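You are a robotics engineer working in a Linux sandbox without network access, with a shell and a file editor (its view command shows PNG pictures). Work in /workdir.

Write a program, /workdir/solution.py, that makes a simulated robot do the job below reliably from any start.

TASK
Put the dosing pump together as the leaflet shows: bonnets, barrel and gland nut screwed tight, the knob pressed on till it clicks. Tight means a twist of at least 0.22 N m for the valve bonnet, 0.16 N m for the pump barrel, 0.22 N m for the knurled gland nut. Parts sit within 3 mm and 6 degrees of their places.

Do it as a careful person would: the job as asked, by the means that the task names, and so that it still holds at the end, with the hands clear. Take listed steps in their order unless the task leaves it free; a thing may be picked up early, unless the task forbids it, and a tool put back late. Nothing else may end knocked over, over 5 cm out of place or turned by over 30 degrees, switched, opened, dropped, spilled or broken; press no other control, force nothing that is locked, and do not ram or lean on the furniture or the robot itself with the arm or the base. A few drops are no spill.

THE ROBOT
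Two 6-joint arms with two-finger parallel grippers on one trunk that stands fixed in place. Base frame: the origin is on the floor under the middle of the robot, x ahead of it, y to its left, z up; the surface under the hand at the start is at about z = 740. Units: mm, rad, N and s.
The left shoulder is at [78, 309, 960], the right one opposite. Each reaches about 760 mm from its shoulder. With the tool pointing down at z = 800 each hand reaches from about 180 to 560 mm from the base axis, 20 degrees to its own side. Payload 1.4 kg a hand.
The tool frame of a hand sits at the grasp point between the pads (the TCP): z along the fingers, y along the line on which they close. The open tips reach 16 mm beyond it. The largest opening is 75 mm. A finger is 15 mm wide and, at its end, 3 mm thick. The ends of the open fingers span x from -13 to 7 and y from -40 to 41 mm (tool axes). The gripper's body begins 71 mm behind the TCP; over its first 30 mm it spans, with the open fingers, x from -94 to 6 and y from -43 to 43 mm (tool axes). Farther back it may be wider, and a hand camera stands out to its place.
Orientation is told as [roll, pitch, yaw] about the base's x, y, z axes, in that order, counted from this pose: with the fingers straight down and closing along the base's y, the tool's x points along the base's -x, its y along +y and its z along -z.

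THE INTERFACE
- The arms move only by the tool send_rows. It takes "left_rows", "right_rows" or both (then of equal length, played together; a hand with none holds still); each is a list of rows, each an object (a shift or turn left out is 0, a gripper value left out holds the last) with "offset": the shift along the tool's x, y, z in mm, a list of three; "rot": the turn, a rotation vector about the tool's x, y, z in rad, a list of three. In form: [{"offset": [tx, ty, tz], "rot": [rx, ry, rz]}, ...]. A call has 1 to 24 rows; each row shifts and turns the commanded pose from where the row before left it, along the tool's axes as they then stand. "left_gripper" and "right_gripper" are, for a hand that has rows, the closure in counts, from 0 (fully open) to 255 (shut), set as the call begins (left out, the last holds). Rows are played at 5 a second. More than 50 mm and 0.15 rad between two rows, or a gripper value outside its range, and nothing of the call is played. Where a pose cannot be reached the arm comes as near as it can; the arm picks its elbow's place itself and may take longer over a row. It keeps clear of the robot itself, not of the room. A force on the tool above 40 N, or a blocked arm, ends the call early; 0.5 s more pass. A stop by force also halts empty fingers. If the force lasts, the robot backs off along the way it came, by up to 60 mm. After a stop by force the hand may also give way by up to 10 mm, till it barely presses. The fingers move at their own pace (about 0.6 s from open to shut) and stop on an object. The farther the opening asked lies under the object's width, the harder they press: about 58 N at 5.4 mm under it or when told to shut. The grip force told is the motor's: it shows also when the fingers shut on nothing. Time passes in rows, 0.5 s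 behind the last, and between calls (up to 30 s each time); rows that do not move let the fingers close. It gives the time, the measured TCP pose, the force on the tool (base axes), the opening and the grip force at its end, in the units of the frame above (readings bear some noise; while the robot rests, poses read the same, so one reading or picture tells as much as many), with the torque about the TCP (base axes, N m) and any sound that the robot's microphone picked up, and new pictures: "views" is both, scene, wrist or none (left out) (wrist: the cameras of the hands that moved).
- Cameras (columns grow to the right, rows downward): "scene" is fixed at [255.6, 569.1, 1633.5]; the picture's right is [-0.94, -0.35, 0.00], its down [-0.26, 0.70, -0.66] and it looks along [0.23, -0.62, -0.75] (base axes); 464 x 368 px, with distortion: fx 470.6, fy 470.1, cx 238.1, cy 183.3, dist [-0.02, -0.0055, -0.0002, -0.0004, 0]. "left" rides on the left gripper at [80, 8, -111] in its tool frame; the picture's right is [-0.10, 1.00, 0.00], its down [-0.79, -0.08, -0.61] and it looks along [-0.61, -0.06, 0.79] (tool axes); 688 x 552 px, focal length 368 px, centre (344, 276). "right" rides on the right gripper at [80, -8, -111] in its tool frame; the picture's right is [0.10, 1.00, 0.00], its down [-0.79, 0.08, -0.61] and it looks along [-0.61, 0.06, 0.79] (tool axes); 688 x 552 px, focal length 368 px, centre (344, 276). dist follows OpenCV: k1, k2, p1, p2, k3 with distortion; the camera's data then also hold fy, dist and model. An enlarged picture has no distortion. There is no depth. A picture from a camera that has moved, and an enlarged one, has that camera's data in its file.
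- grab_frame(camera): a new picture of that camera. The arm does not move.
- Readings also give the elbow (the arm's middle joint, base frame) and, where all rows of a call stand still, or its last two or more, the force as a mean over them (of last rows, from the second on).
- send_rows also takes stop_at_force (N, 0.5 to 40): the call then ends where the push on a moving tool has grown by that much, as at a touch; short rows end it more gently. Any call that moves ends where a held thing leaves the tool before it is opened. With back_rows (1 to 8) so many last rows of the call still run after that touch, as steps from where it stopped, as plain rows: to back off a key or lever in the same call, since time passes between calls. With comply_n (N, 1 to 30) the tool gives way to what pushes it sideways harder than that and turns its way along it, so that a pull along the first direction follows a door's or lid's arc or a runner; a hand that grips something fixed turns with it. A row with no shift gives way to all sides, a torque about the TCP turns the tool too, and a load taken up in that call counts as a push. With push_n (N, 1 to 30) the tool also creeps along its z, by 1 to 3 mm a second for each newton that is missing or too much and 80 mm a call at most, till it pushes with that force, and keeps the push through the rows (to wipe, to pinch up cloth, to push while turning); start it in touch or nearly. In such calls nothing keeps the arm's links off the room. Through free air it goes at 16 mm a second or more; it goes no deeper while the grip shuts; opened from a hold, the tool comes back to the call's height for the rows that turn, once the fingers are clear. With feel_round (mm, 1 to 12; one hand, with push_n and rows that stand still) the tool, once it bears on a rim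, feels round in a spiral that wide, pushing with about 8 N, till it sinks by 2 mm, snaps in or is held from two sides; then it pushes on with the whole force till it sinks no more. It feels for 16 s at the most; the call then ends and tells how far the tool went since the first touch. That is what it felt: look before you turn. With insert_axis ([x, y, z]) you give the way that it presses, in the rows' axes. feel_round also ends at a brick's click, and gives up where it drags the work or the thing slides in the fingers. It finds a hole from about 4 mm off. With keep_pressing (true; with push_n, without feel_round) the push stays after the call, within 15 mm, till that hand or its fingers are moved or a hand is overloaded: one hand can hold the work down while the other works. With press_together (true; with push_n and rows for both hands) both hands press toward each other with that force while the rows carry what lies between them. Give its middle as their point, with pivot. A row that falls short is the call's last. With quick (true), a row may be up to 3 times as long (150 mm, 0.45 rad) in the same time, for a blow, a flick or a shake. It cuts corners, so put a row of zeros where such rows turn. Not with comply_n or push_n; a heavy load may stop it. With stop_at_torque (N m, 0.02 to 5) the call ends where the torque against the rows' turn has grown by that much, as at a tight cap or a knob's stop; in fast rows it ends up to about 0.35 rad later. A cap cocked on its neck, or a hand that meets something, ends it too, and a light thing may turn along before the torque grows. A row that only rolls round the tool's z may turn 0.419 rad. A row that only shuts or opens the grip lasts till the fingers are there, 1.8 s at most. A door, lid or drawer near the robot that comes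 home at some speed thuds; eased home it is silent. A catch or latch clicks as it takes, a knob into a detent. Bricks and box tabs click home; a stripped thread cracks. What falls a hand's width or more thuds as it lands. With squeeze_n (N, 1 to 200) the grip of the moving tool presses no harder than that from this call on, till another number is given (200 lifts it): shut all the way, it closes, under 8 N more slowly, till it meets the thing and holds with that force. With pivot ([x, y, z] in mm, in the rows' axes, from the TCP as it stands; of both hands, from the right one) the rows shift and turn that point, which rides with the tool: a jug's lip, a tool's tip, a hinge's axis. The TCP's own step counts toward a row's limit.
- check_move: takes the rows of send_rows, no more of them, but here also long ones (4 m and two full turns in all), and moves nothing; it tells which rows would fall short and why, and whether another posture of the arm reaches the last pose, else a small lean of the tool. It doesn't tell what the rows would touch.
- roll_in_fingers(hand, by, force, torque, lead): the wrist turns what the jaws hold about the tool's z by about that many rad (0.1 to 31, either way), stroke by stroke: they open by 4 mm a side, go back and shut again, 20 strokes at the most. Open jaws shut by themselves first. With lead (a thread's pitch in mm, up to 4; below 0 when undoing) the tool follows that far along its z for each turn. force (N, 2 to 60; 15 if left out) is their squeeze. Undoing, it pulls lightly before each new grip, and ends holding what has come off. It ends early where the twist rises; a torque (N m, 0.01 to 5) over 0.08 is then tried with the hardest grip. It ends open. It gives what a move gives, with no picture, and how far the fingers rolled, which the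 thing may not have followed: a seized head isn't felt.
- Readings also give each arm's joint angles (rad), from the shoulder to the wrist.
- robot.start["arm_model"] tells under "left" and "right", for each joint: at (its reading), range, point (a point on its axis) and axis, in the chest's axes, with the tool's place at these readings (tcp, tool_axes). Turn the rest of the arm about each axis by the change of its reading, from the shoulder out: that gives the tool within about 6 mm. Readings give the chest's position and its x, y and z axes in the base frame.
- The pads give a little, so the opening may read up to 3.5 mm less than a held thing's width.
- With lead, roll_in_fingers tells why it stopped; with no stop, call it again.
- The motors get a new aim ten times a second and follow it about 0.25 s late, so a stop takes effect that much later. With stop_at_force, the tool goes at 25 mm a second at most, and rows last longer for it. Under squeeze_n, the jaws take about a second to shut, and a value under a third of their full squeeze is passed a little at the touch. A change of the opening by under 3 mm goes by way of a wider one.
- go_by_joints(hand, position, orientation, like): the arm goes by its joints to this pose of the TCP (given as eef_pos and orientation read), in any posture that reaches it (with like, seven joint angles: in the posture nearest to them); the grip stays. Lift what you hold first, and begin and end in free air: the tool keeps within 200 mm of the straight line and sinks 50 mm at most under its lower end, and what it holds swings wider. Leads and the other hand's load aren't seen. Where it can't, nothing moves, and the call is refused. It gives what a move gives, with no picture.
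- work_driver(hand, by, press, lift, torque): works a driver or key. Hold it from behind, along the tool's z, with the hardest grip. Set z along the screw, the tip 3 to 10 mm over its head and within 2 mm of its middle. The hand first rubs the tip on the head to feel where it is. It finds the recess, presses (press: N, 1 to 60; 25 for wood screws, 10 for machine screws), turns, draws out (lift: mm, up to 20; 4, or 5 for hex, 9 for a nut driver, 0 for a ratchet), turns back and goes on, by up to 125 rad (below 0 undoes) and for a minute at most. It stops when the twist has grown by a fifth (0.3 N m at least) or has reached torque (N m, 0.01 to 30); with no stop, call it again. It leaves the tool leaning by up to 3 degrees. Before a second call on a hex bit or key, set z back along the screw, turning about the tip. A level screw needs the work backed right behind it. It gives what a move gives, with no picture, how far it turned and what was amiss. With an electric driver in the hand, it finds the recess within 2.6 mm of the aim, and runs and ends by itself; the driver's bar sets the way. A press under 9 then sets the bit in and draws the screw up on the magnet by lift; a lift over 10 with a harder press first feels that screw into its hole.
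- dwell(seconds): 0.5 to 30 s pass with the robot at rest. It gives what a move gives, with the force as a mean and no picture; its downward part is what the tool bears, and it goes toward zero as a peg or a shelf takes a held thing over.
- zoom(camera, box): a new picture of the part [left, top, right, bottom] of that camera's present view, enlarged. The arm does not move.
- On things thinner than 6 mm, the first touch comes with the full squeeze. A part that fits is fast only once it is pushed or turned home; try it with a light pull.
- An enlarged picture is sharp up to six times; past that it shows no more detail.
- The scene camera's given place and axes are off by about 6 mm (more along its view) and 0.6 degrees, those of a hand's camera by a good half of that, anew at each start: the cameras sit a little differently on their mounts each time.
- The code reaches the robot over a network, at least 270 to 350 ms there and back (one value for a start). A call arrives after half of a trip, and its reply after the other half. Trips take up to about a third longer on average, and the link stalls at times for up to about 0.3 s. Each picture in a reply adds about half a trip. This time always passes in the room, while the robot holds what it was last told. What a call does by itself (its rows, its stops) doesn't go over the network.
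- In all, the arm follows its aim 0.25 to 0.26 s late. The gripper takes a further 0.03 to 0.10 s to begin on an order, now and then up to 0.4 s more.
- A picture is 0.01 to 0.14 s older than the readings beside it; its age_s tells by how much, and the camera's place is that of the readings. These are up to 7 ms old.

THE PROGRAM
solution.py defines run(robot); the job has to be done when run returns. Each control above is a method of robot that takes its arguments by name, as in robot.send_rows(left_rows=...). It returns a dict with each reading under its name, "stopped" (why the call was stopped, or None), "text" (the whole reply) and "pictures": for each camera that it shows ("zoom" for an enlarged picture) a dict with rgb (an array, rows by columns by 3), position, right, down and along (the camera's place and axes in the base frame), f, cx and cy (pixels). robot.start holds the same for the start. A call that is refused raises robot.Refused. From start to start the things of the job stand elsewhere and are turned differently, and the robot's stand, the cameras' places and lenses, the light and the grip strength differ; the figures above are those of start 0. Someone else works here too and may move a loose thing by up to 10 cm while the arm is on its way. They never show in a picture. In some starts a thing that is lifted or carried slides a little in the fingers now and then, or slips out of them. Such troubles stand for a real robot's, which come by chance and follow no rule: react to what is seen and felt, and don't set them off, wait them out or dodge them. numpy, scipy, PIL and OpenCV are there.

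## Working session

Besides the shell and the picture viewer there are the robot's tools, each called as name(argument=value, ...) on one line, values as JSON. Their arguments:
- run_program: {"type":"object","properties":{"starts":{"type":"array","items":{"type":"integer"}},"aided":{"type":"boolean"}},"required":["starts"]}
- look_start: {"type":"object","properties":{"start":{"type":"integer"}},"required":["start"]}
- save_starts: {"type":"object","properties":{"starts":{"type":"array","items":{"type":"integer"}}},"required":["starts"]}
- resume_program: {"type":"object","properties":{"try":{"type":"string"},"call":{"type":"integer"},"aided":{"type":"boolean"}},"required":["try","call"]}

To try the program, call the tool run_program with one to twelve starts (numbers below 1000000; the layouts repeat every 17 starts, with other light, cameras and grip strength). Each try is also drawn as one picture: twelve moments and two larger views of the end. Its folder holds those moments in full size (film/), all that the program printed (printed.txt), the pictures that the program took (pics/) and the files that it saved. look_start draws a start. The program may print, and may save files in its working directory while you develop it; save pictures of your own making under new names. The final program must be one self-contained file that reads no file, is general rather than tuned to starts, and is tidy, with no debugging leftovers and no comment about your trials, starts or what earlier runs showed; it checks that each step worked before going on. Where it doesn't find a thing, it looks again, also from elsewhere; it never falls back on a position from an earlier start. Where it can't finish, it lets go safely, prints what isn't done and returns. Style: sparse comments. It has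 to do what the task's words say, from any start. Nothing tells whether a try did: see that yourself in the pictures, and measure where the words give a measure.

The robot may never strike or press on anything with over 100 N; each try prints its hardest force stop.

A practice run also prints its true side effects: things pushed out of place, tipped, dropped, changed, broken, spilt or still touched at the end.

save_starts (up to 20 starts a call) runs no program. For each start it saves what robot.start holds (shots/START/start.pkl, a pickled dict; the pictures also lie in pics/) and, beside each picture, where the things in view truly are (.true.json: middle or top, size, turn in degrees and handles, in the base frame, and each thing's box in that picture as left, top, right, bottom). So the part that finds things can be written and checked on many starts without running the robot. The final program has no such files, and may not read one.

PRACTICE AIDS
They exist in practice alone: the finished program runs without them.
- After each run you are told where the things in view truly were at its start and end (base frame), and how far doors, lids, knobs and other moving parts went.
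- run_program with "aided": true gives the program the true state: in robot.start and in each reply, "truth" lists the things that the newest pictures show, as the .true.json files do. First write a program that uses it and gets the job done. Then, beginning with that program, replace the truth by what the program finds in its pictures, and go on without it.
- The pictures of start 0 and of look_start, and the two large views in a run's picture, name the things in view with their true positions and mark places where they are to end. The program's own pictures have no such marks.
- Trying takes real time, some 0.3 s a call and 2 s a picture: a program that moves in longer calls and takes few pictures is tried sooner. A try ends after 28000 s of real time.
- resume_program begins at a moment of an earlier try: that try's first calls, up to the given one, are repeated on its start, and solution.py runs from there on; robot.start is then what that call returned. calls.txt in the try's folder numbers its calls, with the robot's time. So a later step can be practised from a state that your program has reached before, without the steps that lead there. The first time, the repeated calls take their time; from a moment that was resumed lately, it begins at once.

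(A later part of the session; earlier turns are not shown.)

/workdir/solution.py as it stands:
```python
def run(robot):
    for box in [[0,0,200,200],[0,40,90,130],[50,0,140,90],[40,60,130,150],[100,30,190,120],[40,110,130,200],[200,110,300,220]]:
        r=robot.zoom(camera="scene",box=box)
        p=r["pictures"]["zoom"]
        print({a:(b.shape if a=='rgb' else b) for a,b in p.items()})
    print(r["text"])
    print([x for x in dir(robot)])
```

View /workdir/v/z.png

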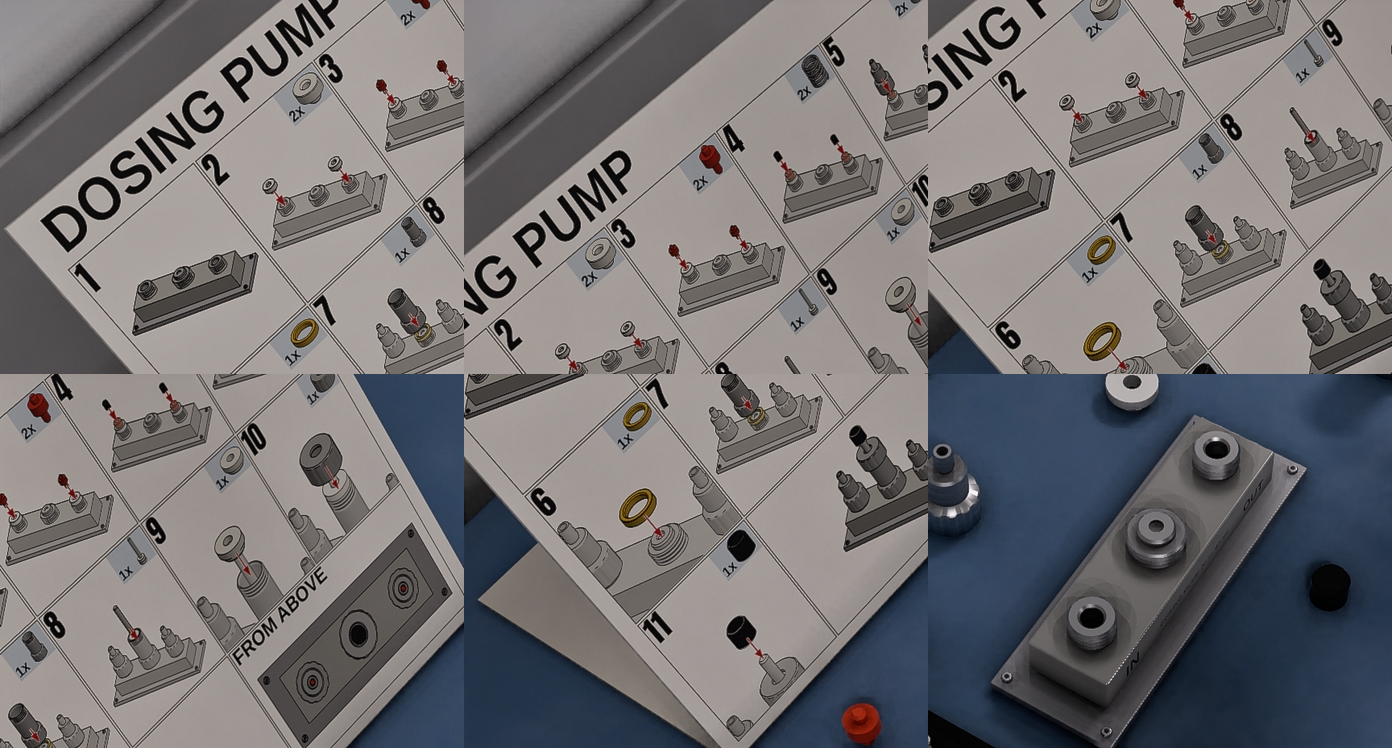

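View /workdir/runs/002_start9/film.png

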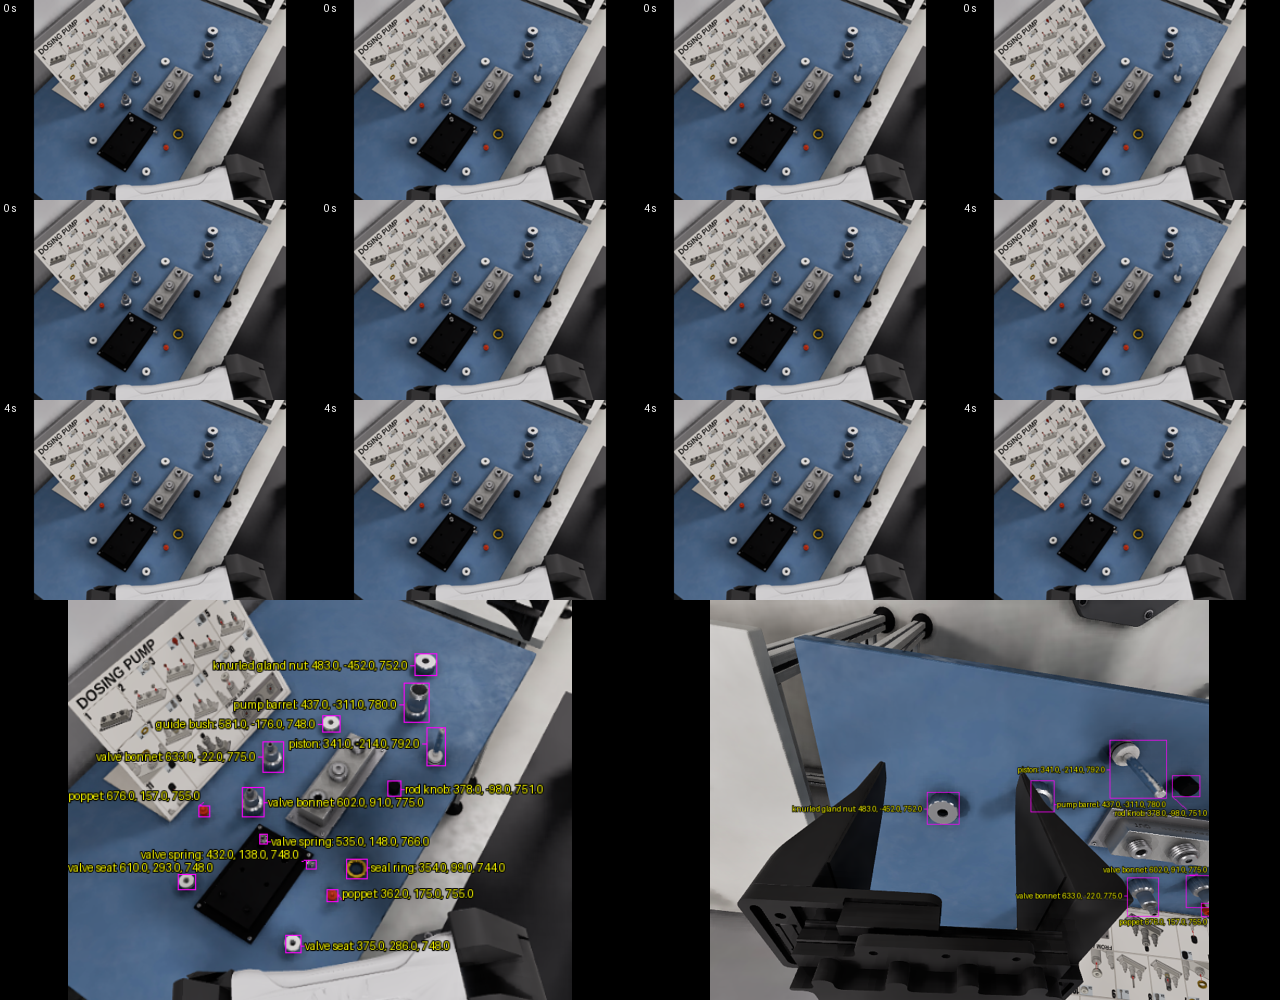

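```bash
cd /workdir; python3 -c "
import pickle,numpy as np
for s in range(17):
    d=pickle.load(open(f'shots/{s}/start.pkl','rb'))
    m=d['arm_model']
    print(s,d['chest position'],d['chest axes'][0],m['left']['point'][0],m['right']['point'][0],d['left_eef_pos'],d['right_eef_pos'],d['pictures']['scene']['position'],d['pictures']['scene']['f'],d['pictures']['left']['f'],d['pictures']['right']['f'],'dist' in d['pictures']['left'],d['pictures']['left']['rgb'].shape)
for s in range(17):
    d=pickle.load(open(f'shots/{s}/start.pkl','rb'))
    from scipy.spatial.transform import Rotation as Ro
    for h in ['left','right']:
        R=Ro.from_euler('xyz',d[h+'_orientation']).as_matrix()@np.diag([-1,1,-1])
        p=d['pictures'][h]
        print(s,h,np.round(R.T@(p['position']-d[h+'_eef_pos']),1),np.round(R.T@p['along'],3),np.round(R.T@p['right'],3),end=' | ')
    print()
"
```

```text
0 [0.2, -0.3, 959.8] [1.0, -0.0004, 0.0] [60.0, 300.0, -40.9] [60.0, -300.0, -40.9] [281.4, 432.9, 975.5] [297.5, -147.3, 979.0] [ 255.6  569.1 1633.5] 470.6 368.3 368.3 False (552, 688, 3)
1 [-0.1, -0.1, 959.9] [1.0, 0.0, 0.0] [60.0, 300.0, -40.9] [60.0, -300.0, -40.9] [294.9, 156.3, 978.3] [316.8, -98.0, 979.8] [ 306.2  752.5 1390.6] 408.4 368.3 368.3 False (552, 688, 3)
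2 [-0.0, -0.1, 960.0] [1.0, -0.0004, 0.0] [60.0, 300.0, -40.9] [60.0, -300.0, -40.9] [294.0, 156.1, 1028.5] [303.7, -145.8, 982.1] [  80.8  636.7 1520.6] 500.1 368.3 368.3 False (552, 688, 3)
3 [-0.1, -0.0, 959.9] [1.0, 0.0, 0.0] [60.0, 300.0, -40.9] [60.0, -300.0, -40.9] [300.2, 142.5, 979.5] [314.3, -107.8, 979.7] [ 706.5 -829.6 1402.8] 453.6 368.3 368.3 False (552, 688, 3)
4 [0.0, -0.1, 959.9] [1.0, -0.0004, 0.0] [60.0, 300.0, -40.9] [60.0, -300.0, -40.9] [282.5, 277.9, 978.0] [298.5, -397.7, 977.8] [ 239.4  858.4 1576.9] 416.9 368.3 368.3 False (552, 688, 3)
5 [0.0, -0.1, 960.0] [1.0, -0.0004, 0.0] [60.0, 300.0, -40.9] [60.0, -300.0, -40.9] [303.8, 253.6, 978.1] [270.2, -13.2, 980.5] [  45.3  759.1 1448.2] 471.4 368.3 368.3 False (552, 688, 3)
6 [-0.1, 0.0, 960.1] [1.0, 0.0002, 0.0] [60.0, 300.0, -40.9] [60.0, -300.0, -40.9] [356.2, 238.2, 979.3] [278.5, -437.5, 975.7] [ 635.3 -669.2 1518.5] 500.1 368.3 368.3 False (552, 688, 3)
7 [-0.0, -0.1, 960.0] [1.0, -0.0004, 0.0] [60.0, 300.0, -40.9] [60.0, -300.0, -40.9] [314.3, 238.2, 978.6] [302.9, -387.2, 975.2] [ -47.5  853.5 1226.3] 500.1 368.3 368.3 False (552, 688, 3)
8 [0.1, -0.1, 960.0] [1.0, -0.0004, 0.0] [60.0, 300.0, -40.9] [60.0, -300.0, -40.9] [262.9, 67.9, 980.2] [295.3, -260.7, 978.3] [  -16.2 -1126.4  1657.1] 500.1 368.3 368.3 False (552, 688, 3)
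9 [0.0, -0.1, 959.9] [1.0, 0.0, 0.0] [60.0, 300.0, -40.9] [60.0, -300.0, -40.9] [246.0, 479.4, 976.7] [277.9, -442.3, 977.2] [ 169.4  499.2 1702.8] 500.1 368.3 368.3 False (552, 688, 3)
10 [0.1, -0.0, 959.8] [1.0, -0.0004, 0.0] [60.0, 300.0, -40.9] [60.0, -300.0, -40.9] [294.1, 405.7, 978.3] [287.7, -271.3, 978.5] [  44.7  393.4 1694. ] 500.1 368.3 368.3 False (552, 688, 3)
11 [0.0, -0.1, 960.1] [1.0, -0.0004, 0.0] [60.0, 300.0, -40.9] [60.0, -300.0, -40.9] [284.4, 276.0, 978.0] [270.3, -4.5, 980.2] [ 139.  -597.6 1392. ] 424.4 368.3 368.3 False (552, 688, 3)
12 [0.2, 0.0, 960.0] [1.0, -0.0004, 0.0] [60.0, 300.0, -40.9] [60.0, -300.0, -40.9] [305.7, 131.0, 979.6] [262.0, -465.6, 977.3] [ 188.9 -552.  1667.7] 406.0 368.3 368.3 False (552, 688, 3)
13 [0.0, -0.1, 960.0] [1.0, -0.0004, 0.0] [60.0, 300.0, -40.9] [60.0, -300.0, -40.9] [302.7, 141.6, 979.3] [314.4, -112.8, 980.0] [  71.3   80.7 2182.5] 500.1 368.3 368.3 False (552, 688, 3)
14 [-0.0, 0.0, 960.1] [1.0, 0.0, 0.0] [60.0, 300.0, -40.9] [60.0, -300.0, -40.9] [155.7, 535.1, 974.0] [271.4, 16.1, 980.1] [ 689.8 -758.7 1690.8] 500.1 368.3 368.3 False (552, 688, 3)
15 [-0.2, 0.0, 959.9] [1.0, -0.0004, 0.0] [60.0, 300.0, -40.9] [60.0, -300.0, -40.9] [289.8, 413.6, 976.3] [319.1, -231.2, 978.7] [  44.2 -826.9 1534.6] 465.4 368.3 368.3 False (552, 688, 3)
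16 [-0.1, 0.1, 960.1] [1.0, -0.0004, 0.0] [60.0, 300.0, -40.9] [60.0, -300.0, -40.9] [280.9, 278.9, 978.3] [270.2, -37.5, 979.7] [ 370.5 -566.5 1584.7] 408.1 368.3 368.3 False (552, 688, 3)
0 left [  79.6    8.4 -110.5] [-0.608 -0.06   0.792] [-0.098  0.995  0.   ] | 0 right [  80.2   -7.9 -111.5] [-0.608  0.06   0.792] [ 0.097  0.995 -0.   ] | 
1 left [  81.1    7.3 -110.5] [-0.608 -0.061  0.791] [-0.098  0.995  0.001] | 1 right [  80.6   -7.9 -111.4] [-0.609  0.059  0.791] [0.097 0.995 0.001] | 
2 left [  80.8    7.5 -110.3] [-0.61 -0.06  0.79] [-0.099  0.995 -0.   ] | 2 right [  80.5   -8.1 -111.4] [-0.61   0.058  0.791] [0.095 0.995 0.   ] | 
3 left [  81.4    7.1 -110. ] [-0.61  -0.057  0.79 ] [-0.095  0.996 -0.001] | 3 right [  80.9   -7.8 -111.6] [-0.61   0.061  0.79 ] [ 0.1    0.995 -0.   ] | 
4 left [  79.6    8.4 -110.4] [-0.609 -0.061  0.791] [-0.1    0.995  0.   ] | 4 right [  80.1   -8.2 -111.4] [-0.61   0.059  0.791] [0.097 0.995 0.   ] | 
5 left [  80.1    8.6 -110.3] [-0.609 -0.061  0.791] [-0.098  0.995  0.001] | 5 right [  80.2   -7.8 -111.2] [-0.609  0.059  0.791] [ 0.097  0.995 -0.   ] | 
6 left [  80.4    7.1 -110.7] [-0.61  -0.059  0.791] [-0.097  0.995 -0.   ] | 6 right [  80.4   -8.1 -111.4] [-0.609  0.06   0.791] [ 0.098  0.995 -0.   ] | 
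7 left [  80.5    7.  -110.2] [-0.608 -0.059  0.792] [-0.096  0.995  0.001] | 7 right [  80.3   -8.1 -111.6] [-0.607  0.061  0.793] [ 0.099  0.995 -0.   ] | 
8 left [  81.2    8.4 -110.7] [-0.608 -0.061  0.792] [-0.098  0.995  0.001] | 8 right [  80.2   -7.6 -111.3] [-0.607  0.059  0.792] [0.097 0.995 0.   ] | 
9 left [  80.4    6.9 -110.3] [-0.609 -0.06   0.791] [-0.098  0.995  0.   ] | 9 right [  80.3   -8.1 -111.4] [-0.609  0.059  0.791] [0.097 0.995 0.   ] | 
10 left [  80.8    8.8 -110.4] [-0.609 -0.061  0.791] [-0.098  0.995  0.002] | 10 right [  80.6   -7.8 -111.6] [-0.609  0.059  0.791] [0.098 0.995 0.002] | 
11 left [  80.7    8.7 -110.5] [-0.608 -0.059  0.792] [-0.097  0.995 -0.001] | 11 right [  80.2   -7.6 -111.7] [-0.607  0.06   0.792] [ 0.098  0.995 -0.001] | 
12 left [  80.3    6.9 -110.3] [-0.609 -0.061  0.791] [-0.099  0.995 -0.   ] | 12 right [  80.7   -8.3 -111.1] [-0.611  0.058  0.79 ] [0.097 0.995 0.001] | 
13 left [  80.4    8.5 -110.5] [-0.61 -0.06  0.79] [-0.098  0.995 -0.001] | 13 right [  80.6   -7.9 -111.2] [-0.61   0.062  0.79 ] [ 0.098  0.995 -0.002] | 
14 left [  81.6    8.4 -110.5] [-0.61 -0.06  0.79] [-0.098  0.995  0.   ] | 14 right [  80.7   -7.7 -111.7] [-0.609  0.06   0.791] [ 0.098  0.995 -0.   ] | 
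15 left [  81.     7.3 -110.6] [-0.609 -0.06   0.791] [-0.098  0.995 -0.   ] | 15 right [  80.4   -7.9 -111.5] [-0.609  0.059  0.791] [0.097 0.995 0.   ] | 
16 left [  78.5    6.3 -107.9] [-0.609 -0.061  0.791] [-0.099  0.995  0.   ] | 16 right [  80.4   -7.8 -111.8] [-0.608  0.058  0.791] [0.098 0.995 0.002] | 
```

```bash
cd /workdir; cat > rect.py <<'EOF'
import pickle,numpy as np,cv2
def proj(p,P):
    d=P-p['position']; x=d@p['right'];y=d@p['down'];z=d@p['along']
    x/=z;y/=z
    if 'dist' in p:
        k1,k2,p1,p2,k3=p['dist'];r2=x*x+y*y;s=1+k1*r2+k2*r2*r2+k3*r2**3
        x,y=x*s+2*p1*x*y+p2*(r2+2*x*x),y*s+p1*(r2+2*y*y)+2*p2*x*y
    return np.stack([p['f']*x+p['cx'],p.get('fy',p['f'])*y+p['cy']],-1)
ims=[]
S=0.3
for s in range(17):
    d=pickle.load(open(f'shots/{s}/start.pkl','rb'))
    p=d['pictures']['scene']
    ys=np.arange(780,-760,-1/S);xs=np.arange(900,100,-1/S)
    Y,X=np.meshgrid(ys,xs)
    uv=proj(p,np.stack([X,Y,np.full_like(X,760)],-1)).astype(np.float32)
    im=cv2.remap(p['rgb'],uv[...,0],uv[...,1],cv2.INTER_LINEAR)
    for y0 in(300,-300):
        for r,c in((486,(0,255,0)),(552,(255,255,0))):
            cv2.circle(im,(int((780-y0)*S),int((900-60)*S)),int(r*S),c,1)
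    cv2.putText(im,str(s),(5,20),0,0.7,(255,0,255),2)
    ims.append(im)
ims.append(ims[0]*0)
cv2.imwrite('v/rect.png',np.vstack([np.hstack(ims[i:i+3]) for i in range(0,18,3)])[...,::-1])
EOF
python3 rect.py
```

```text
(no output)
```

View /workdir/v/rect.png

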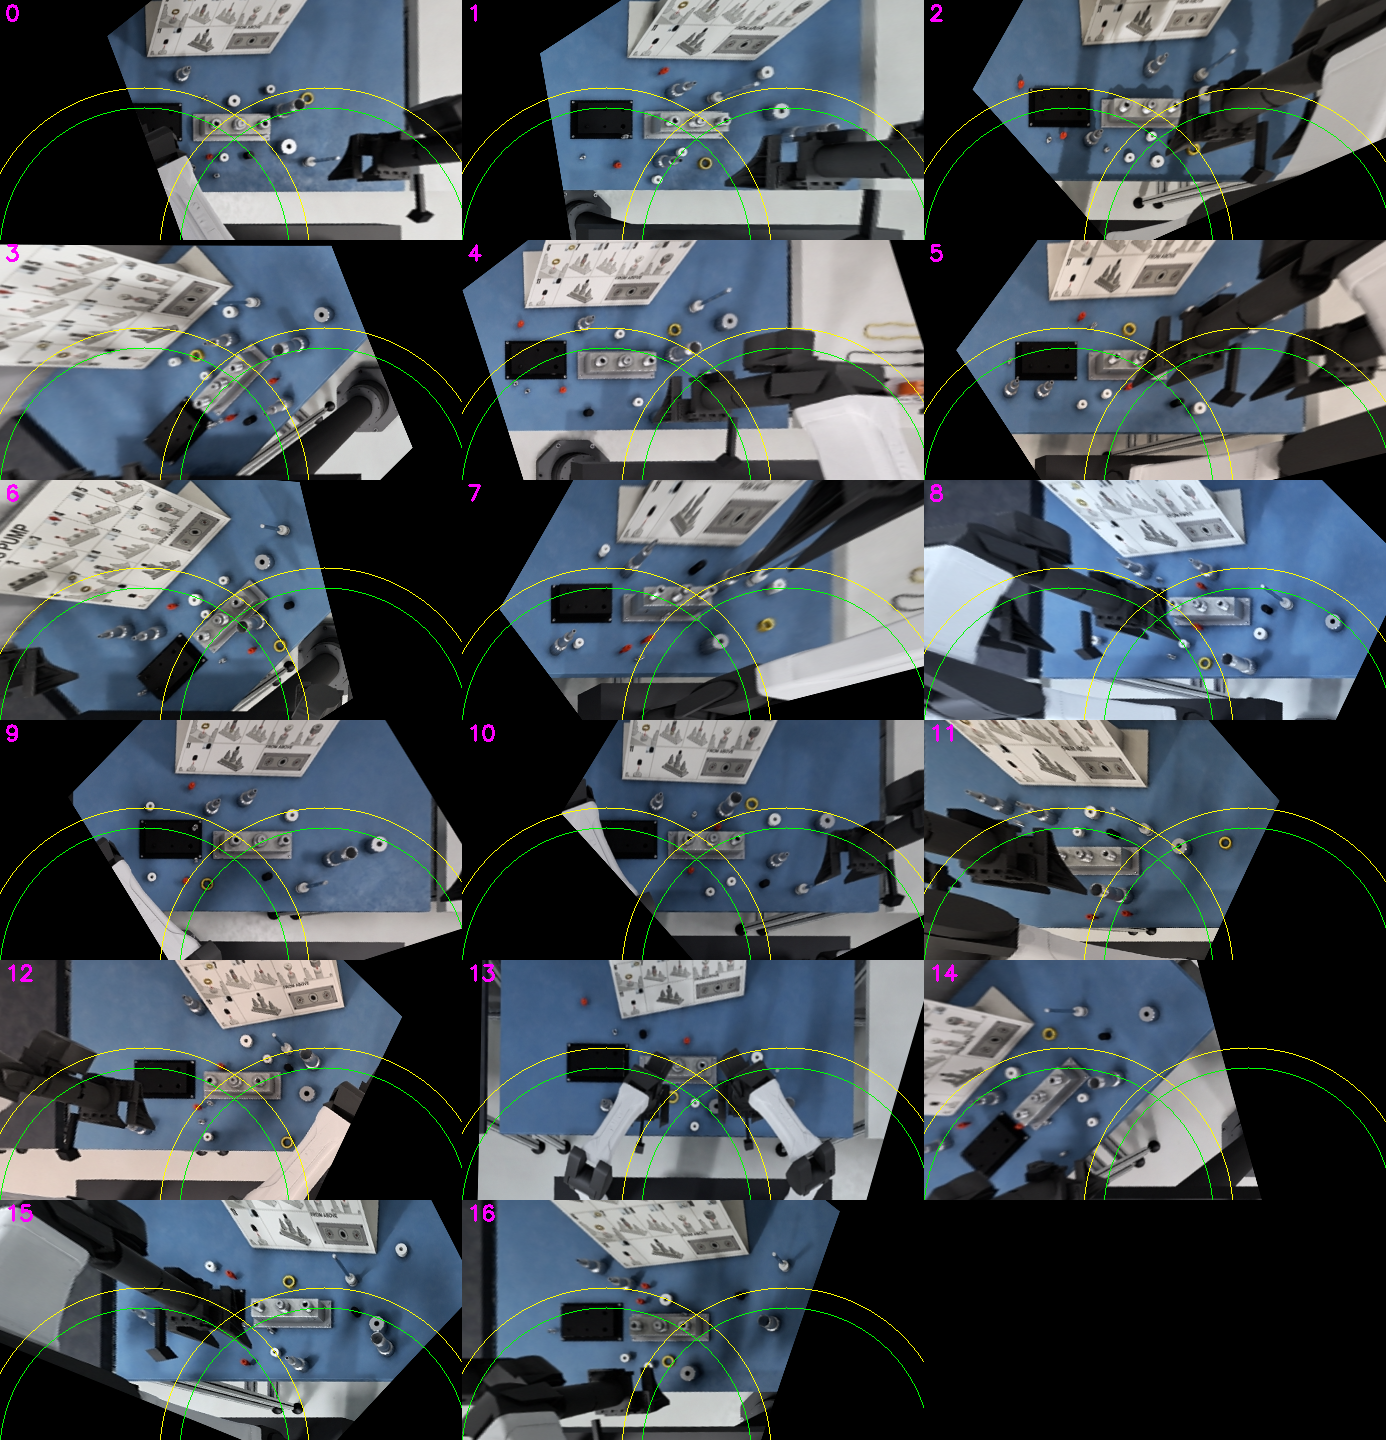

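```bash
mkdir -p /workdir/src && cd /workdir && cat > src/kin.py <<'EOF'
import numpy as np
import cv2
from scipy.spatial.transform import Rotation

DOWN = np.diag([-1.0, 1.0, -1.0])
UP = np.array([0.0, 0.0, 1.0])
JOINTS = [0, 1, 3, 4, 5, 6]


def unit(v):
    return v / np.linalg.norm(v, axis=-1, keepdims=True)


def rot(v):
    return cv2.Rodrigues(np.asarray(v, float))[0]


def rotvec(R):
    return Rotation.from_matrix(R).as_rotvec()


def pose(R, p):
    T = np.eye(4)
    T[:3, :3], T[:3, 3] = R, p
    return T


def inv(T):
    return pose(T[:3, :3].T, -T[:3, :3].T @ T[:3, 3])


def apply(T, P):
    return np.asarray(P, float) @ T[:3, :3].T + T[:3, 3]


def attitude(heading, lean):
    """Tool axes with level jaws; the hand camera looks toward the heading, the fingers lean that way."""
    return rot([0, 0, heading]) @ rot([0, -lean, 0]) @ DOWN


class Chain:
    def __init__(self, model, chest):
        pick = lambda key: np.array(model[key], float)[JOINTS]
        self.at, self.range = pick("at"), pick("range")
        self.point, self.axis = pick("point") + chest, unit(pick("axis"))
        u, _, vt = np.linalg.svd(np.array(model["tool_axes"], float).T)
        self.home = pose(u @ vt, np.array(model["tcp"]) + chest)
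        p, a = self.point, self.axis
        self.base = p[0, :2]
        out = np.cross(a[1], UP)
        self.azimuth = np.arctan2(out[1], out[0])
        z = self.home[:3, 2]
        wrist = p[4] + a[4] * ((p[3] - p[4]) @ a[4])
        flat = np.array([[(x - p[0]) @ out, x[2]] for x in (p[1], p[2], p[3], wrist)])
        self.shoulder = flat[0]
        links = np.diff(flat, axis=0)
        self.length = np.linalg.norm(links, axis=1)
        self.wrist = apply(inv(self.home), wrist)
        self.signs = np.array([a[0, 2], 1, 1, 1, np.sign(a[4] @ np.cross(a[1], z)), np.sign(a[5] @ z)])
        self.zero = np.zeros(6)
        self.zero = self.at - self.ik(self.home)[0]

    def fk(self, q, frames=False):
        T, out = np.eye(4), []
        for p, a, d in zip(self.point, self.axis, q - self.at):
            out.append((apply(T, p), T[:3, :3] @ a))
            R = rot(a * d)
            T = T @ pose(R, p - R @ p)
        return (T @ self.home, out) if frames else T @ self.home

    def ik(self, T):
        """Joint angles for one pose or a stack of them, and the stretch of the elbow (1 is straight)."""
        R, p = T[..., :3, :3], T[..., :3, 3]
        w = p + R @ self.wrist
        d = w[..., :2] - self.base
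        az = np.arctan2(d[..., 1], d[..., 0])
        out = np.stack([np.cos(az), np.sin(az), 0 * az], -1)
        side = np.cross(UP, out)
        z = R[..., 2]
        a4 = np.arctan2((z * out).sum(-1), z[..., 2]) % (2 * np.pi)
        swing = -np.arcsin(np.clip((z * side).sum(-1), -1, 1))
        l2, l3, l4 = self.length
        r = np.linalg.norm(d, axis=-1) - self.shoulder[0] - l4 * np.sin(a4)
        h = w[..., 2] - self.shoulder[1] - l4 * np.cos(a4)
        span = np.hypot(r, h)
        bend = np.arccos(np.clip((span ** 2 - l2 ** 2 - l3 ** 2) / (2 * l2 * l3), -1, 1))
        a2 = np.arctan2(r, h) - np.arctan2(l3 * np.sin(bend), l2 + l3 * np.cos(bend))
        hinge = unit(np.cross(side, z))
        roll = np.arctan2(-(hinge * R[..., 1]).sum(-1), (hinge * R[..., 0]).sum(-1))
        q = np.stack([az, a2, bend, a4 - a2 - bend, swing, roll], -1) * self.signs + self.zero
        return q, span / (l2 + l3)
EOF
cat > t_kin.py <<'EOF'
import pickle,sys
sys.path.insert(0,'src')
from kin import *
np.set_printoptions(precision=3,suppress=True,linewidth=200)
d=pickle.load(open('shots/0/start.pkl','rb'))
for h in ['left','right']:
    c=Chain(d['arm_model'][h],np.array(d['chest position']))
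    print(c.length,c.wrist,c.signs,c.zero,c.shoulder)
    rng=np.random.default_rng(0)
    for i in range(4):
        q=c.at+rng.normal(size=6)*0.4
        T=c.fk(q); print(c.ik(T)[0]-q)
    for s in range(0,17,3):
        e=pickle.load(open(f'shots/{s}/start.pkl','rb'))
        q=np.array(e[h+'_joint angles'])[JOINTS]
        T=c.fk(q)
        R=Rotation.from_euler('xyz',e[h+'_orientation']).as_matrix()@DOWN
        print(T[:3,3]-e[h+'_eef_pos'],rotvec(R.T@T[:3,:3]))
EOF
python3 t_kin.py
```

```text
[263.986 252.245  74.016] [ -44.      -0.012 -166.265] [-1.  1.  1.  1. -1. -1.] [ 0.     0.     0.24  -0.24   1.571  0.   ] [ 19.99 959.8 ]
[-0. -0.  0.  0.  0. -0.]
[ 0.  0. -0.  0. -0.  0.]
[ 0.  0. -0.  0. -0.  0.]
[ 0. -0.  0.  0.  0.  0.]
[ 0.073 -0.049 -0.141] [-0.001  0.001 -0.   ]
[ 0.236 -0.237 -0.27 ] [-0.    -0.001  0.   ]
[ 0.026 -0.27   0.146] [ 0.001 -0.    -0.   ]
[ 0.472 -0.539  0.128] [-0.001 -0.001 -0.   ]
[-0.371  0.119 -0.611] [-0.001  0.002 -0.   ]
[-0.464 -0.476 -0.129] [0.001 0.001 0.001]
[263.965 252.283  73.95 ] [ -44.012    0.002 -166.295] [1. 1. 1. 1. 1. 1.] [-0.    -0.     0.24  -0.24   1.571 -0.   ] [ 20.  959.8]
[-0. -0.  0. -0. -0. -0.]
[-0. -0. -0.  0.  0. -0.]
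[ 0.  0. -0.  0.  0. -0.]
[-0. -0.  0. -0. -0. -0.]
[ 0.391  0.158 -0.143] [-0.002 -0.    -0.001]
[-0.125 -0.014 -0.082] [ 0.    -0.    -0.001]
[ 0.563 -0.278  0.013] [ 0.    -0.001 -0.   ]
[-0.049 -0.21  -0.406] [-0.     0.002 -0.   ]
[ 0.449 -0.478 -0.08 ] [ 0.001 -0.002  0.   ]
[ 0.301 -0.129  0.039] [-0.  0. -0.]
```

```bash
cd /workdir && cat > t_reach.py <<'EOF'
import pickle,sys
sys.path.insert(0,'src')
from kin import *
np.set_printoptions(precision=3,suppress=True,linewidth=200)
d=pickle.load(open('shots/0/start.pkl','rb'))
c=Chain(d['arm_model']['right'],np.array(d['chest position']))
rs=np.arange(150,800,2.)
for z in (755,800,880,920):
  print('z',z,' cols psi',list(range(0,140,15)))
  for th in (-45,-30,-15,0,10,20,30,40,45,50,60):
    row=[]
    for psi in range(0,140,15):
        R=attitude(np.radians(psi),np.radians(th))
        T=np.tile(pose(R,[0,0,0]),(len(rs),1,1));T[:,0,3]=60+rs;T[:,1,3]=-300;T[:,2,3]=z
        q,s=c.ik(T)
        ok=(s<0.985)&((q>c.range[:,0]+.03)&(q<c.range[:,1]-.03)).all(-1)
        row.append(f'{int(rs[ok].min())}-{int(rs[ok].max())}' if ok.any() else '   -   ')
    print(f'{th:4d}',' '.join(row))
EOF
python3 t_reach.py
```

```text
z 755  cols psi [0, 15, 30, 45, 60, 75, 90, 105, 120, 135]
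 -45 150-278 150-282 150-298 150-326 150-370 150-428 150-482 150-542 150-604 150-322
 -30 150-354 150-358 150-372 150-396 150-430 150-462 150-504 150-548 150-592 150-300
 -15 150-422 150-426 150-434 150-448 150-468 150-490 150-518 150-546 150-572 160-232
   0 150-482 150-484 150-488 150-494 150-504 150-514 150-524 150-536 150-548    -   
  10 150-524 150-524 150-524 150-526 150-526 150-526 150-526 150-526 150-186    -   
  20 150-568 150-566 150-562 150-556 150-546 150-536 150-526 150-514    -       -   
  30 192-610 188-606 176-598 156-584 150-566 150-544 150-520 292-498    -       -   
  40 234-648 228-644 210-632 174-612 150-584 150-550 194-514    -       -       -   
  45 252-666 246-662 224-648 180-624 150-592 150-552 248-508    -       -       -   
  50 268-684 260-678 238-664 182-638 150-600 176-552 312-502    -       -       -   
  60 326-712 306-706 256-688 150-660 172-616 246-552    -       -       -       -   
z 800  cols psi [0, 15, 30, 45, 60, 75, 90, 105, 120, 135]
 -45 150-258 150-264 150-280 150-310 150-354 150-418 150-484 150-546 150-606 150-322
 -30 150-336 150-342 150-358 150-384 150-420 150-462 150-502 150-546 150-590 150-300
 -15 150-416 150-420 150-430 150-444 150-464 150-486 150-514 150-542 150-568 150-232
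   0 150-478 150-478 150-482 150-490 150-498 150-508 150-520 150-530 150-542    -   
  10 150-520 150-520 150-520 150-520 150-520 150-520 150-520 150-520 150-186    -   
  20 150-562 150-560 150-556 150-550 150-540 150-530 150-520 150-508    -       -   
  30 164-604 158-602 150-594 150-580 150-560 150-538 150-516 292-494    -       -   
  40 218-646 210-642 186-630 150-608 150-580 150-546 194-510    -       -       -   
  45 242-664 234-660 208-646 150-622 150-588 150-548 248-504    -       -       -   
  50 266-682 256-678 228-662 150-636 150-598 176-548 312-498    -       -       -   
  60 300-714 292-708 262-690 150-660 172-614 246-550    -       -       -       -   
z 880  cols psi [0, 15, 30, 45, 60, 75, 90, 105, 120, 135]
 -45 150-194 150-198 150-214 150-244 150-296 150-372 150-466 150-538 150-600 150-322
 -30 150-278 150-284 150-302 150-332 150-374 150-428 150-488 150-534 150-578 150-300
 -15 150-374 150-378 150-390 150-408 150-434 150-466 150-496 150-524 150-552 150-232
   0 150-458 150-460 150-464 150-470 150-478 150-488 150-500 150-512 150-522    -   
  10 150-498 150-498 150-498 150-500 150-500 150-500 150-500 150-498 150-186    -   
  20 150-542 150-540 150-536 150-530 150-520 150-510 150-498 150-478    -       -   
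  30 150-588 150-584 150-576 150-560 150-542 150-520 150-494 292-450    -       -   
  40 150-630 150-626 150-614 150-592 150-562 150-528 194-482    -       -       -   
  45 150-652 150-646 150-632 150-608 150-572 150-530 248-474    -       -       -   
  50 150-672 150-666 150-650 150-622 150-582 176-534 312-460    -       -       -   
  60 256-708 158-702 150-684 150-652 172-604 246-536    -       -       -       -   
z 920  cols psi [0, 15, 30, 45, 60, 75, 90, 105, 120, 135]
 -45    -       -       -    150-176 150-234 150-324 150-438 150-530 150-592 150-322
 -30 150-224 150-230 150-248 150-282 150-332 150-394 150-464 150-522 150-566 150-300
 -15 150-334 150-340 150-352 150-374 150-402 150-438 150-474 150-510 150-538 150-232
   0 150-436 150-438 150-442 150-448 150-456 150-466 150-478 150-490 150-500    -   
  10 150-484 150-484 150-484 150-484 150-484 150-482 150-478 150-470 150-186    -   
  20 150-528 150-526 150-522 150-514 150-506 150-494 150-474 150-444    -       -   
  30 150-572 150-570 150-560 150-546 150-526 150-504 150-466 292-408    -       -   
  40 150-618 150-614 150-600 150-578 150-548 150-512 194-450    -       -       -   
  45 150-640 150-636 150-620 150-594 150-560 150-516 248-436    -       -       -   
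  50 150-662 150-656 150-640 150-610 150-570 176-520 312-416    -       -       -   
  60 174-700 150-694 150-674 150-642 172-594 246-524    -       -       -       -   
```

```bash
cd /workdir && cat > src/dev.py <<'EOF'
import pickle, time, atexit
np.set_printoptions(precision=3, suppress=True, linewidth=200)


class Logged:
    def __init__(self, robot):
        self.robot, self.start, self.Refused, self.log = robot, robot.start, robot.Refused, []
        self.keep("start", {}, robot.start)

    def keep(self, name, kw, r):
        e = {k: v for k, v in r.items() if k != "pictures"}
        e["pictures"] = {c: {k: v for k, v in p.items() if k != "rgb"} for c, p in (r.get("pictures") or {}).items()}
        self.log.append((name, kw, e))

    def note(self, name, **kw):
        self.log.append(("note:" + name, kw, None))

    def save(self):
        pickle.dump(self.log, open("log.pkl", "wb"))

    def __getattr__(self, name):
        def call(**kw):
            r = getattr(self.robot, name)(**kw)
            self.keep(name, kw, r)
            return r
        return call
EOF
cat > src/ex0.py <<'EOF'
def reading(r, h):
    return pose(Rotation.from_euler("xyz", r[h + "_orientation"]).as_matrix() @ DOWN, r[h + "_eef_pos"])

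def rows_between(A, B, step=40, turn=0.12):
    n = int(max(1, np.ceil(np.linalg.norm(B[:3, 3] - A[:3, 3]) / step), np.ceil(np.linalg.norm(rotvec(A[:3, :3].T @ B[:3, :3])) / turn)))
    w = rotvec(A[:3, :3].T @ B[:3, :3]) / n
    d = (B[:3, 3] - A[:3, 3]) / n
    R = A[:3, :3]; out = []
    for i in range(n):
        out.append({"offset": (R.T @ d).tolist(), "rot": w.tolist()})
        R = R @ rot(w)
    return out

class Arm:
    def __init__(s, robot, h):
        s.robot, s.h = robot, h
        s.chain = Chain(robot.start["arm_model"][h], np.array(robot.start["chest position"])) if "arm_model" in robot.start else None
        s.cmd = reading(robot.start, h)
    def rows(s, rows, **kw):
        r = s.robot.send_rows(**{s.h + "_rows": rows}, **kw)
        s.T = reading(r, s.h)
        print(s.h, "t", r["t"], "err", s.T[:3, 3] - s.cmd[:3, 3], np.degrees(rotvec(s.T[:3, :3] @ s.cmd[:3, :3].T)), "F", r[s.h + "_ft_force"], r[s.h + "_wrist_torque"], r["stopped"])
        return r
    def go(s, T, **kw):
        rows = rows_between(s.cmd, T)
        s.cmd = T
        while len(rows) > 24:
            s.rows(rows[:24]); rows = rows[24:]
        return s.rows(rows, **kw)
    def aim(s, p, lean, psi=0, back=0):
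        d = np.array(p[:2]) - s.chain.base
        R = attitude(np.arctan2(d[1], d[0]) + np.radians(psi), np.radians(lean))
        look = R @ unit(np.array([-80, 8 if s.h == "right" else -8, 111.]))
        return pose(R, np.array(p, float) - look * back)

def closeup(robot, arm, pic, p, size):
    d = np.array(p) - pic["position"]
    z = d @ pic["along"]
    u, v = pic["cx"] + pic["f"] * (d @ pic["right"]) / z, pic["cy"] + pic["f"] * (d @ pic["down"]) / z
    h = max(46, size * pic["f"] / z / 2)
    return robot.zoom(camera=arm.h, box=[int(max(0,u - h * 1.25)), int(max(0,v - h)), int(min(688,u + h * 1.25)), int(min(552,v + h))])
EOF
cat > ex1.py <<'EOF'
def run(robot):
    robot = Logged(robot)
    try:
        L, R = Arm(robot, "left"), Arm(robot, "right")
        for i in range(3):
            r = R.rows([{"offset": [0, 0, 0]}])
        print(r["text"])
        t0=time.time()
        for arm, name, p, size in [(R,"nut",(483,-452,752),70),(R,"barrel",(437,-311,780),120),(R,"piston",(341,-214,792),140),(R,"knob",(378,-98,751),50),(R,"bush",(581,-176,748),60),(R,"pump",(485,-55,790),90),
                                   (L,"seat",(375,286,748),50),(L,"poppet",(362,175,755),50),(L,"ring",(354,99,744),60),(L,"spring",(432,138,748),50),(L,"bonnet",(602,91,775),100),(L,"pump",(485,20,790),90)]:
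            for lean in (0, 25):
                back = 130 if name not in("piston",) else 160
                if name=="bonnet" and lean==0: back=190
                T = arm.aim(p, lean, 0, back)
                T[2,3]=max(T[2,3],870 if lean else 860)
                print(name, lean, T[:3,3], arm.chain.ik(T))
                r = arm.go(T, views="wrist")
                closeup(robot, arm, r["pictures"][arm.h], p, size+25)
                print('wall',time.time()-t0)
            if name=="pump":
                arm.go(reading(robot.start, arm.h))
        print(r["text"])
    finally:
        robot.save()
EOF
cat src/kin.py src/dev.py src/ex0.py ex1.py > solution.py
```

```text
(no output)
```

run_program(starts=[9], aided=true)

```text
start 9: the program ran to its end; ended at 68 s after 53 calls; force stops 0; side effects: none; picture: runs/003_start9/film.png
truly, at the start (base frame, mm): valve seat middle [375.0, 286.0, 748.0], turned 92.0 degrees; poppet middle [362.0, 175.0, 755.0], turned 103.0 degrees; valve spring middle [535.0, 148.0, 766.0], turned 13.0 degrees; valve seat middle [610.0, 293.0, 748.0], turned 155.0 degrees; poppet middle [676.0, 157.0, 755.0], turned -136.0 degrees; valve spring middle [432.0, 138.0, 748.0], turned -117.0 degrees; seal ring middle [354.0, 99.0, 744.0], turned 173.0 degrees; piston middle [341.0, -214.0, 792.0], turned 167.0 degrees; guide bush middle [581.0, -176.0, 748.0], turned -19.0 degrees; valve bonnet middle [602.0, 91.0, 775.0], turned -133.0 degrees; valve bonnet middle [633.0, -22.0, 775.0], turned 177.0 degrees; pump barrel middle [437.0, -311.0, 780.0], turned -96.0 degrees; knurled gland nut middle [483.0, -452.0, 752.0], turned 164.0 degrees; rod knob middle [378.0, -98.0, 751.0], turned 109.0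 degrees
truly, at the end (base frame, mm): valve seat middle [375.0, 286.0, 748.0], turned 92.0 degrees; poppet middle [362.0, 175.0, 755.0], turned 103.0 degrees; valve spring middle [535.0, 148.0, 766.0], turned 13.0 degrees; valve seat middle [610.0, 293.0, 748.0], turned 155.0 degrees; poppet middle [676.0, 157.0, 755.0], turned -136.0 degrees; valve spring middle [432.0, 138.0, 748.0], turned -117.0 degrees; seal ring middle [354.0, 99.0, 744.0], turned 173.0 degrees; piston middle [341.0, -214.0, 792.0], turned 167.0 degrees; guide bush middle [581.0, -176.0, 748.0], turned -19.0 degrees; valve bonnet middle [602.0, 91.0, 775.0], turned -133.0 degrees; valve bonnet middle [633.0, -22.0, 775.0], turned 177.0 degrees; pump barrel middle [437.0, -311.0, 780.0], turned -96.0 degrees; knurled gland nut middle [483.0, -452.0, 752.0], turned 164.0 degrees; rod knob middle [378.0, -98.0, 751.0], turned 109.0 degrees
564] F [0.4, -0.2, 0.5] [0.01, 0.01, 0.0] None
wall 77.17802715301514
spring 0 [365.452 175.238 860.   ] (array([ 0.39 ,  0.472,  1.724,  0.946,  1.571, -0.02 ]), np.float64(0.7374355417335311))
left t 52.0 err [ 6.048 -5.038 -9.   ] [-1.401  1.502 -0.99 ] F [-2.2, 0.9, -0.6] [-0.02, -0.02, 0.02] None
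wall 81.4778299331665
spring 25 [331.172 190.157 870.   ] (array([ 0.382, -0.048,  2.342,  0.411,  1.559, -0.026]), np.float64(0.4972958726329832))
left t 54.3 err [-3.572  1.243 -8.5  ] [ 1.815  6.292 -0.426] F [0.3, -0.9, -0.1] [-0.01, 0.0, 0.03] None
wall 86.38660144805908
bonnet 0 [502.507 141.232 928.876] (array([ 0.346,  1.17 ,  0.24 ,  1.731,  1.571, -0.022]), np.float64(1.0393222070574177))
left t 56.9 err [-12.107  -0.832 -23.176] [-2.571 -1.814 -1.249] F [-3.9, 0.7, -1.5] [-0.01, -0.03, -0.01] None
wall 91.16092467308044
bonnet 25 [499.042 138.815 870.   ] (array([ 0.351,  0.581,  1.529,  0.596,  1.563, -0.016]), np.float64(0.7996304276865663))
left t 59.2 err [-37.142  12.285 -40.7  ] [ 1.237  5.753 -1.197] F [1.5, -1.1, -1.3] [0.0, 0.01, -0.03] None
wall 95.66820502281189
pump 0 [425.802  68.073 895.284] (array([ 0.567,  0.889,  0.885,  1.367,  1.571, -0.016]), np.float64(0.9484600339091224))
left t 61.7 err [ -9.502   2.427 -22.484] [-3.459 -2.724 -0.486] F [-1.9, 1.7, 0.6] [0.01, -0.03, -0.04] None
wall 99.79351019859314
pump 25 [394.58   88.635 870.   ] (array([ 0.562,  0.324,  1.911,  0.47 ,  1.562, -0.019]), np.float64(0.6711358828467755))
left t 64.1 err [-29.98   14.265 -34.2  ] [ 1.825  4.105 -0.46 ] F [0.7, -0.5, -0.6] [0.01, -0.03, 0.01] None
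wall 104.23616123199463
left t 67.8 err [ -8.9   3.8 -37.7] [-1.067 -1.903  0.511] F [-1.0, 0.4, -0.5] [-0.05, -0.02, 0.05] None
t: 64.1
left_eef_pos: [364.6, 102.9, 835.8]
left_orientation: [-0.014, -0.359, -0.585]
left_ft_force: [0.7, -0.5, -0.6]
left_wrist_torque: [0.01, -0.03, 0.01]
left_gripper_width: 75.1
left_finger_force: 0.1
left_joint angles: [0.565, 0.33, 0.0, 2.039, 0.414, 1.55, -0.017]
left_elbow: [147.0, 242.7, 1210.9]
right_eef_pos: [288.1, -437.5, 985.9]
right_orientation: [-0.028, 0.143, 0.037]
right_ft_force: [-1.8, 0.6, -0.1]
right_wrist_torque: [0.05, -0.03, -0.02]
right_gripper_width: 75.0
right_finger_force: 0.0
right_joint angles: [-0.415, 0.225, 0.0, 1.585, 1.447, 1.658, -0.449]
right_elbow: [131.2, -333.5, 1213.7]
left joints allow a turn about the tool's z of: [2.094, -2.094]
chest position: [0.0, -0.1, 959.9]
chest axes: [[1.0, 0.0, 0.0], [0.0, 1.0, 0.0], [0.0, 0.0, 1.0]]
```

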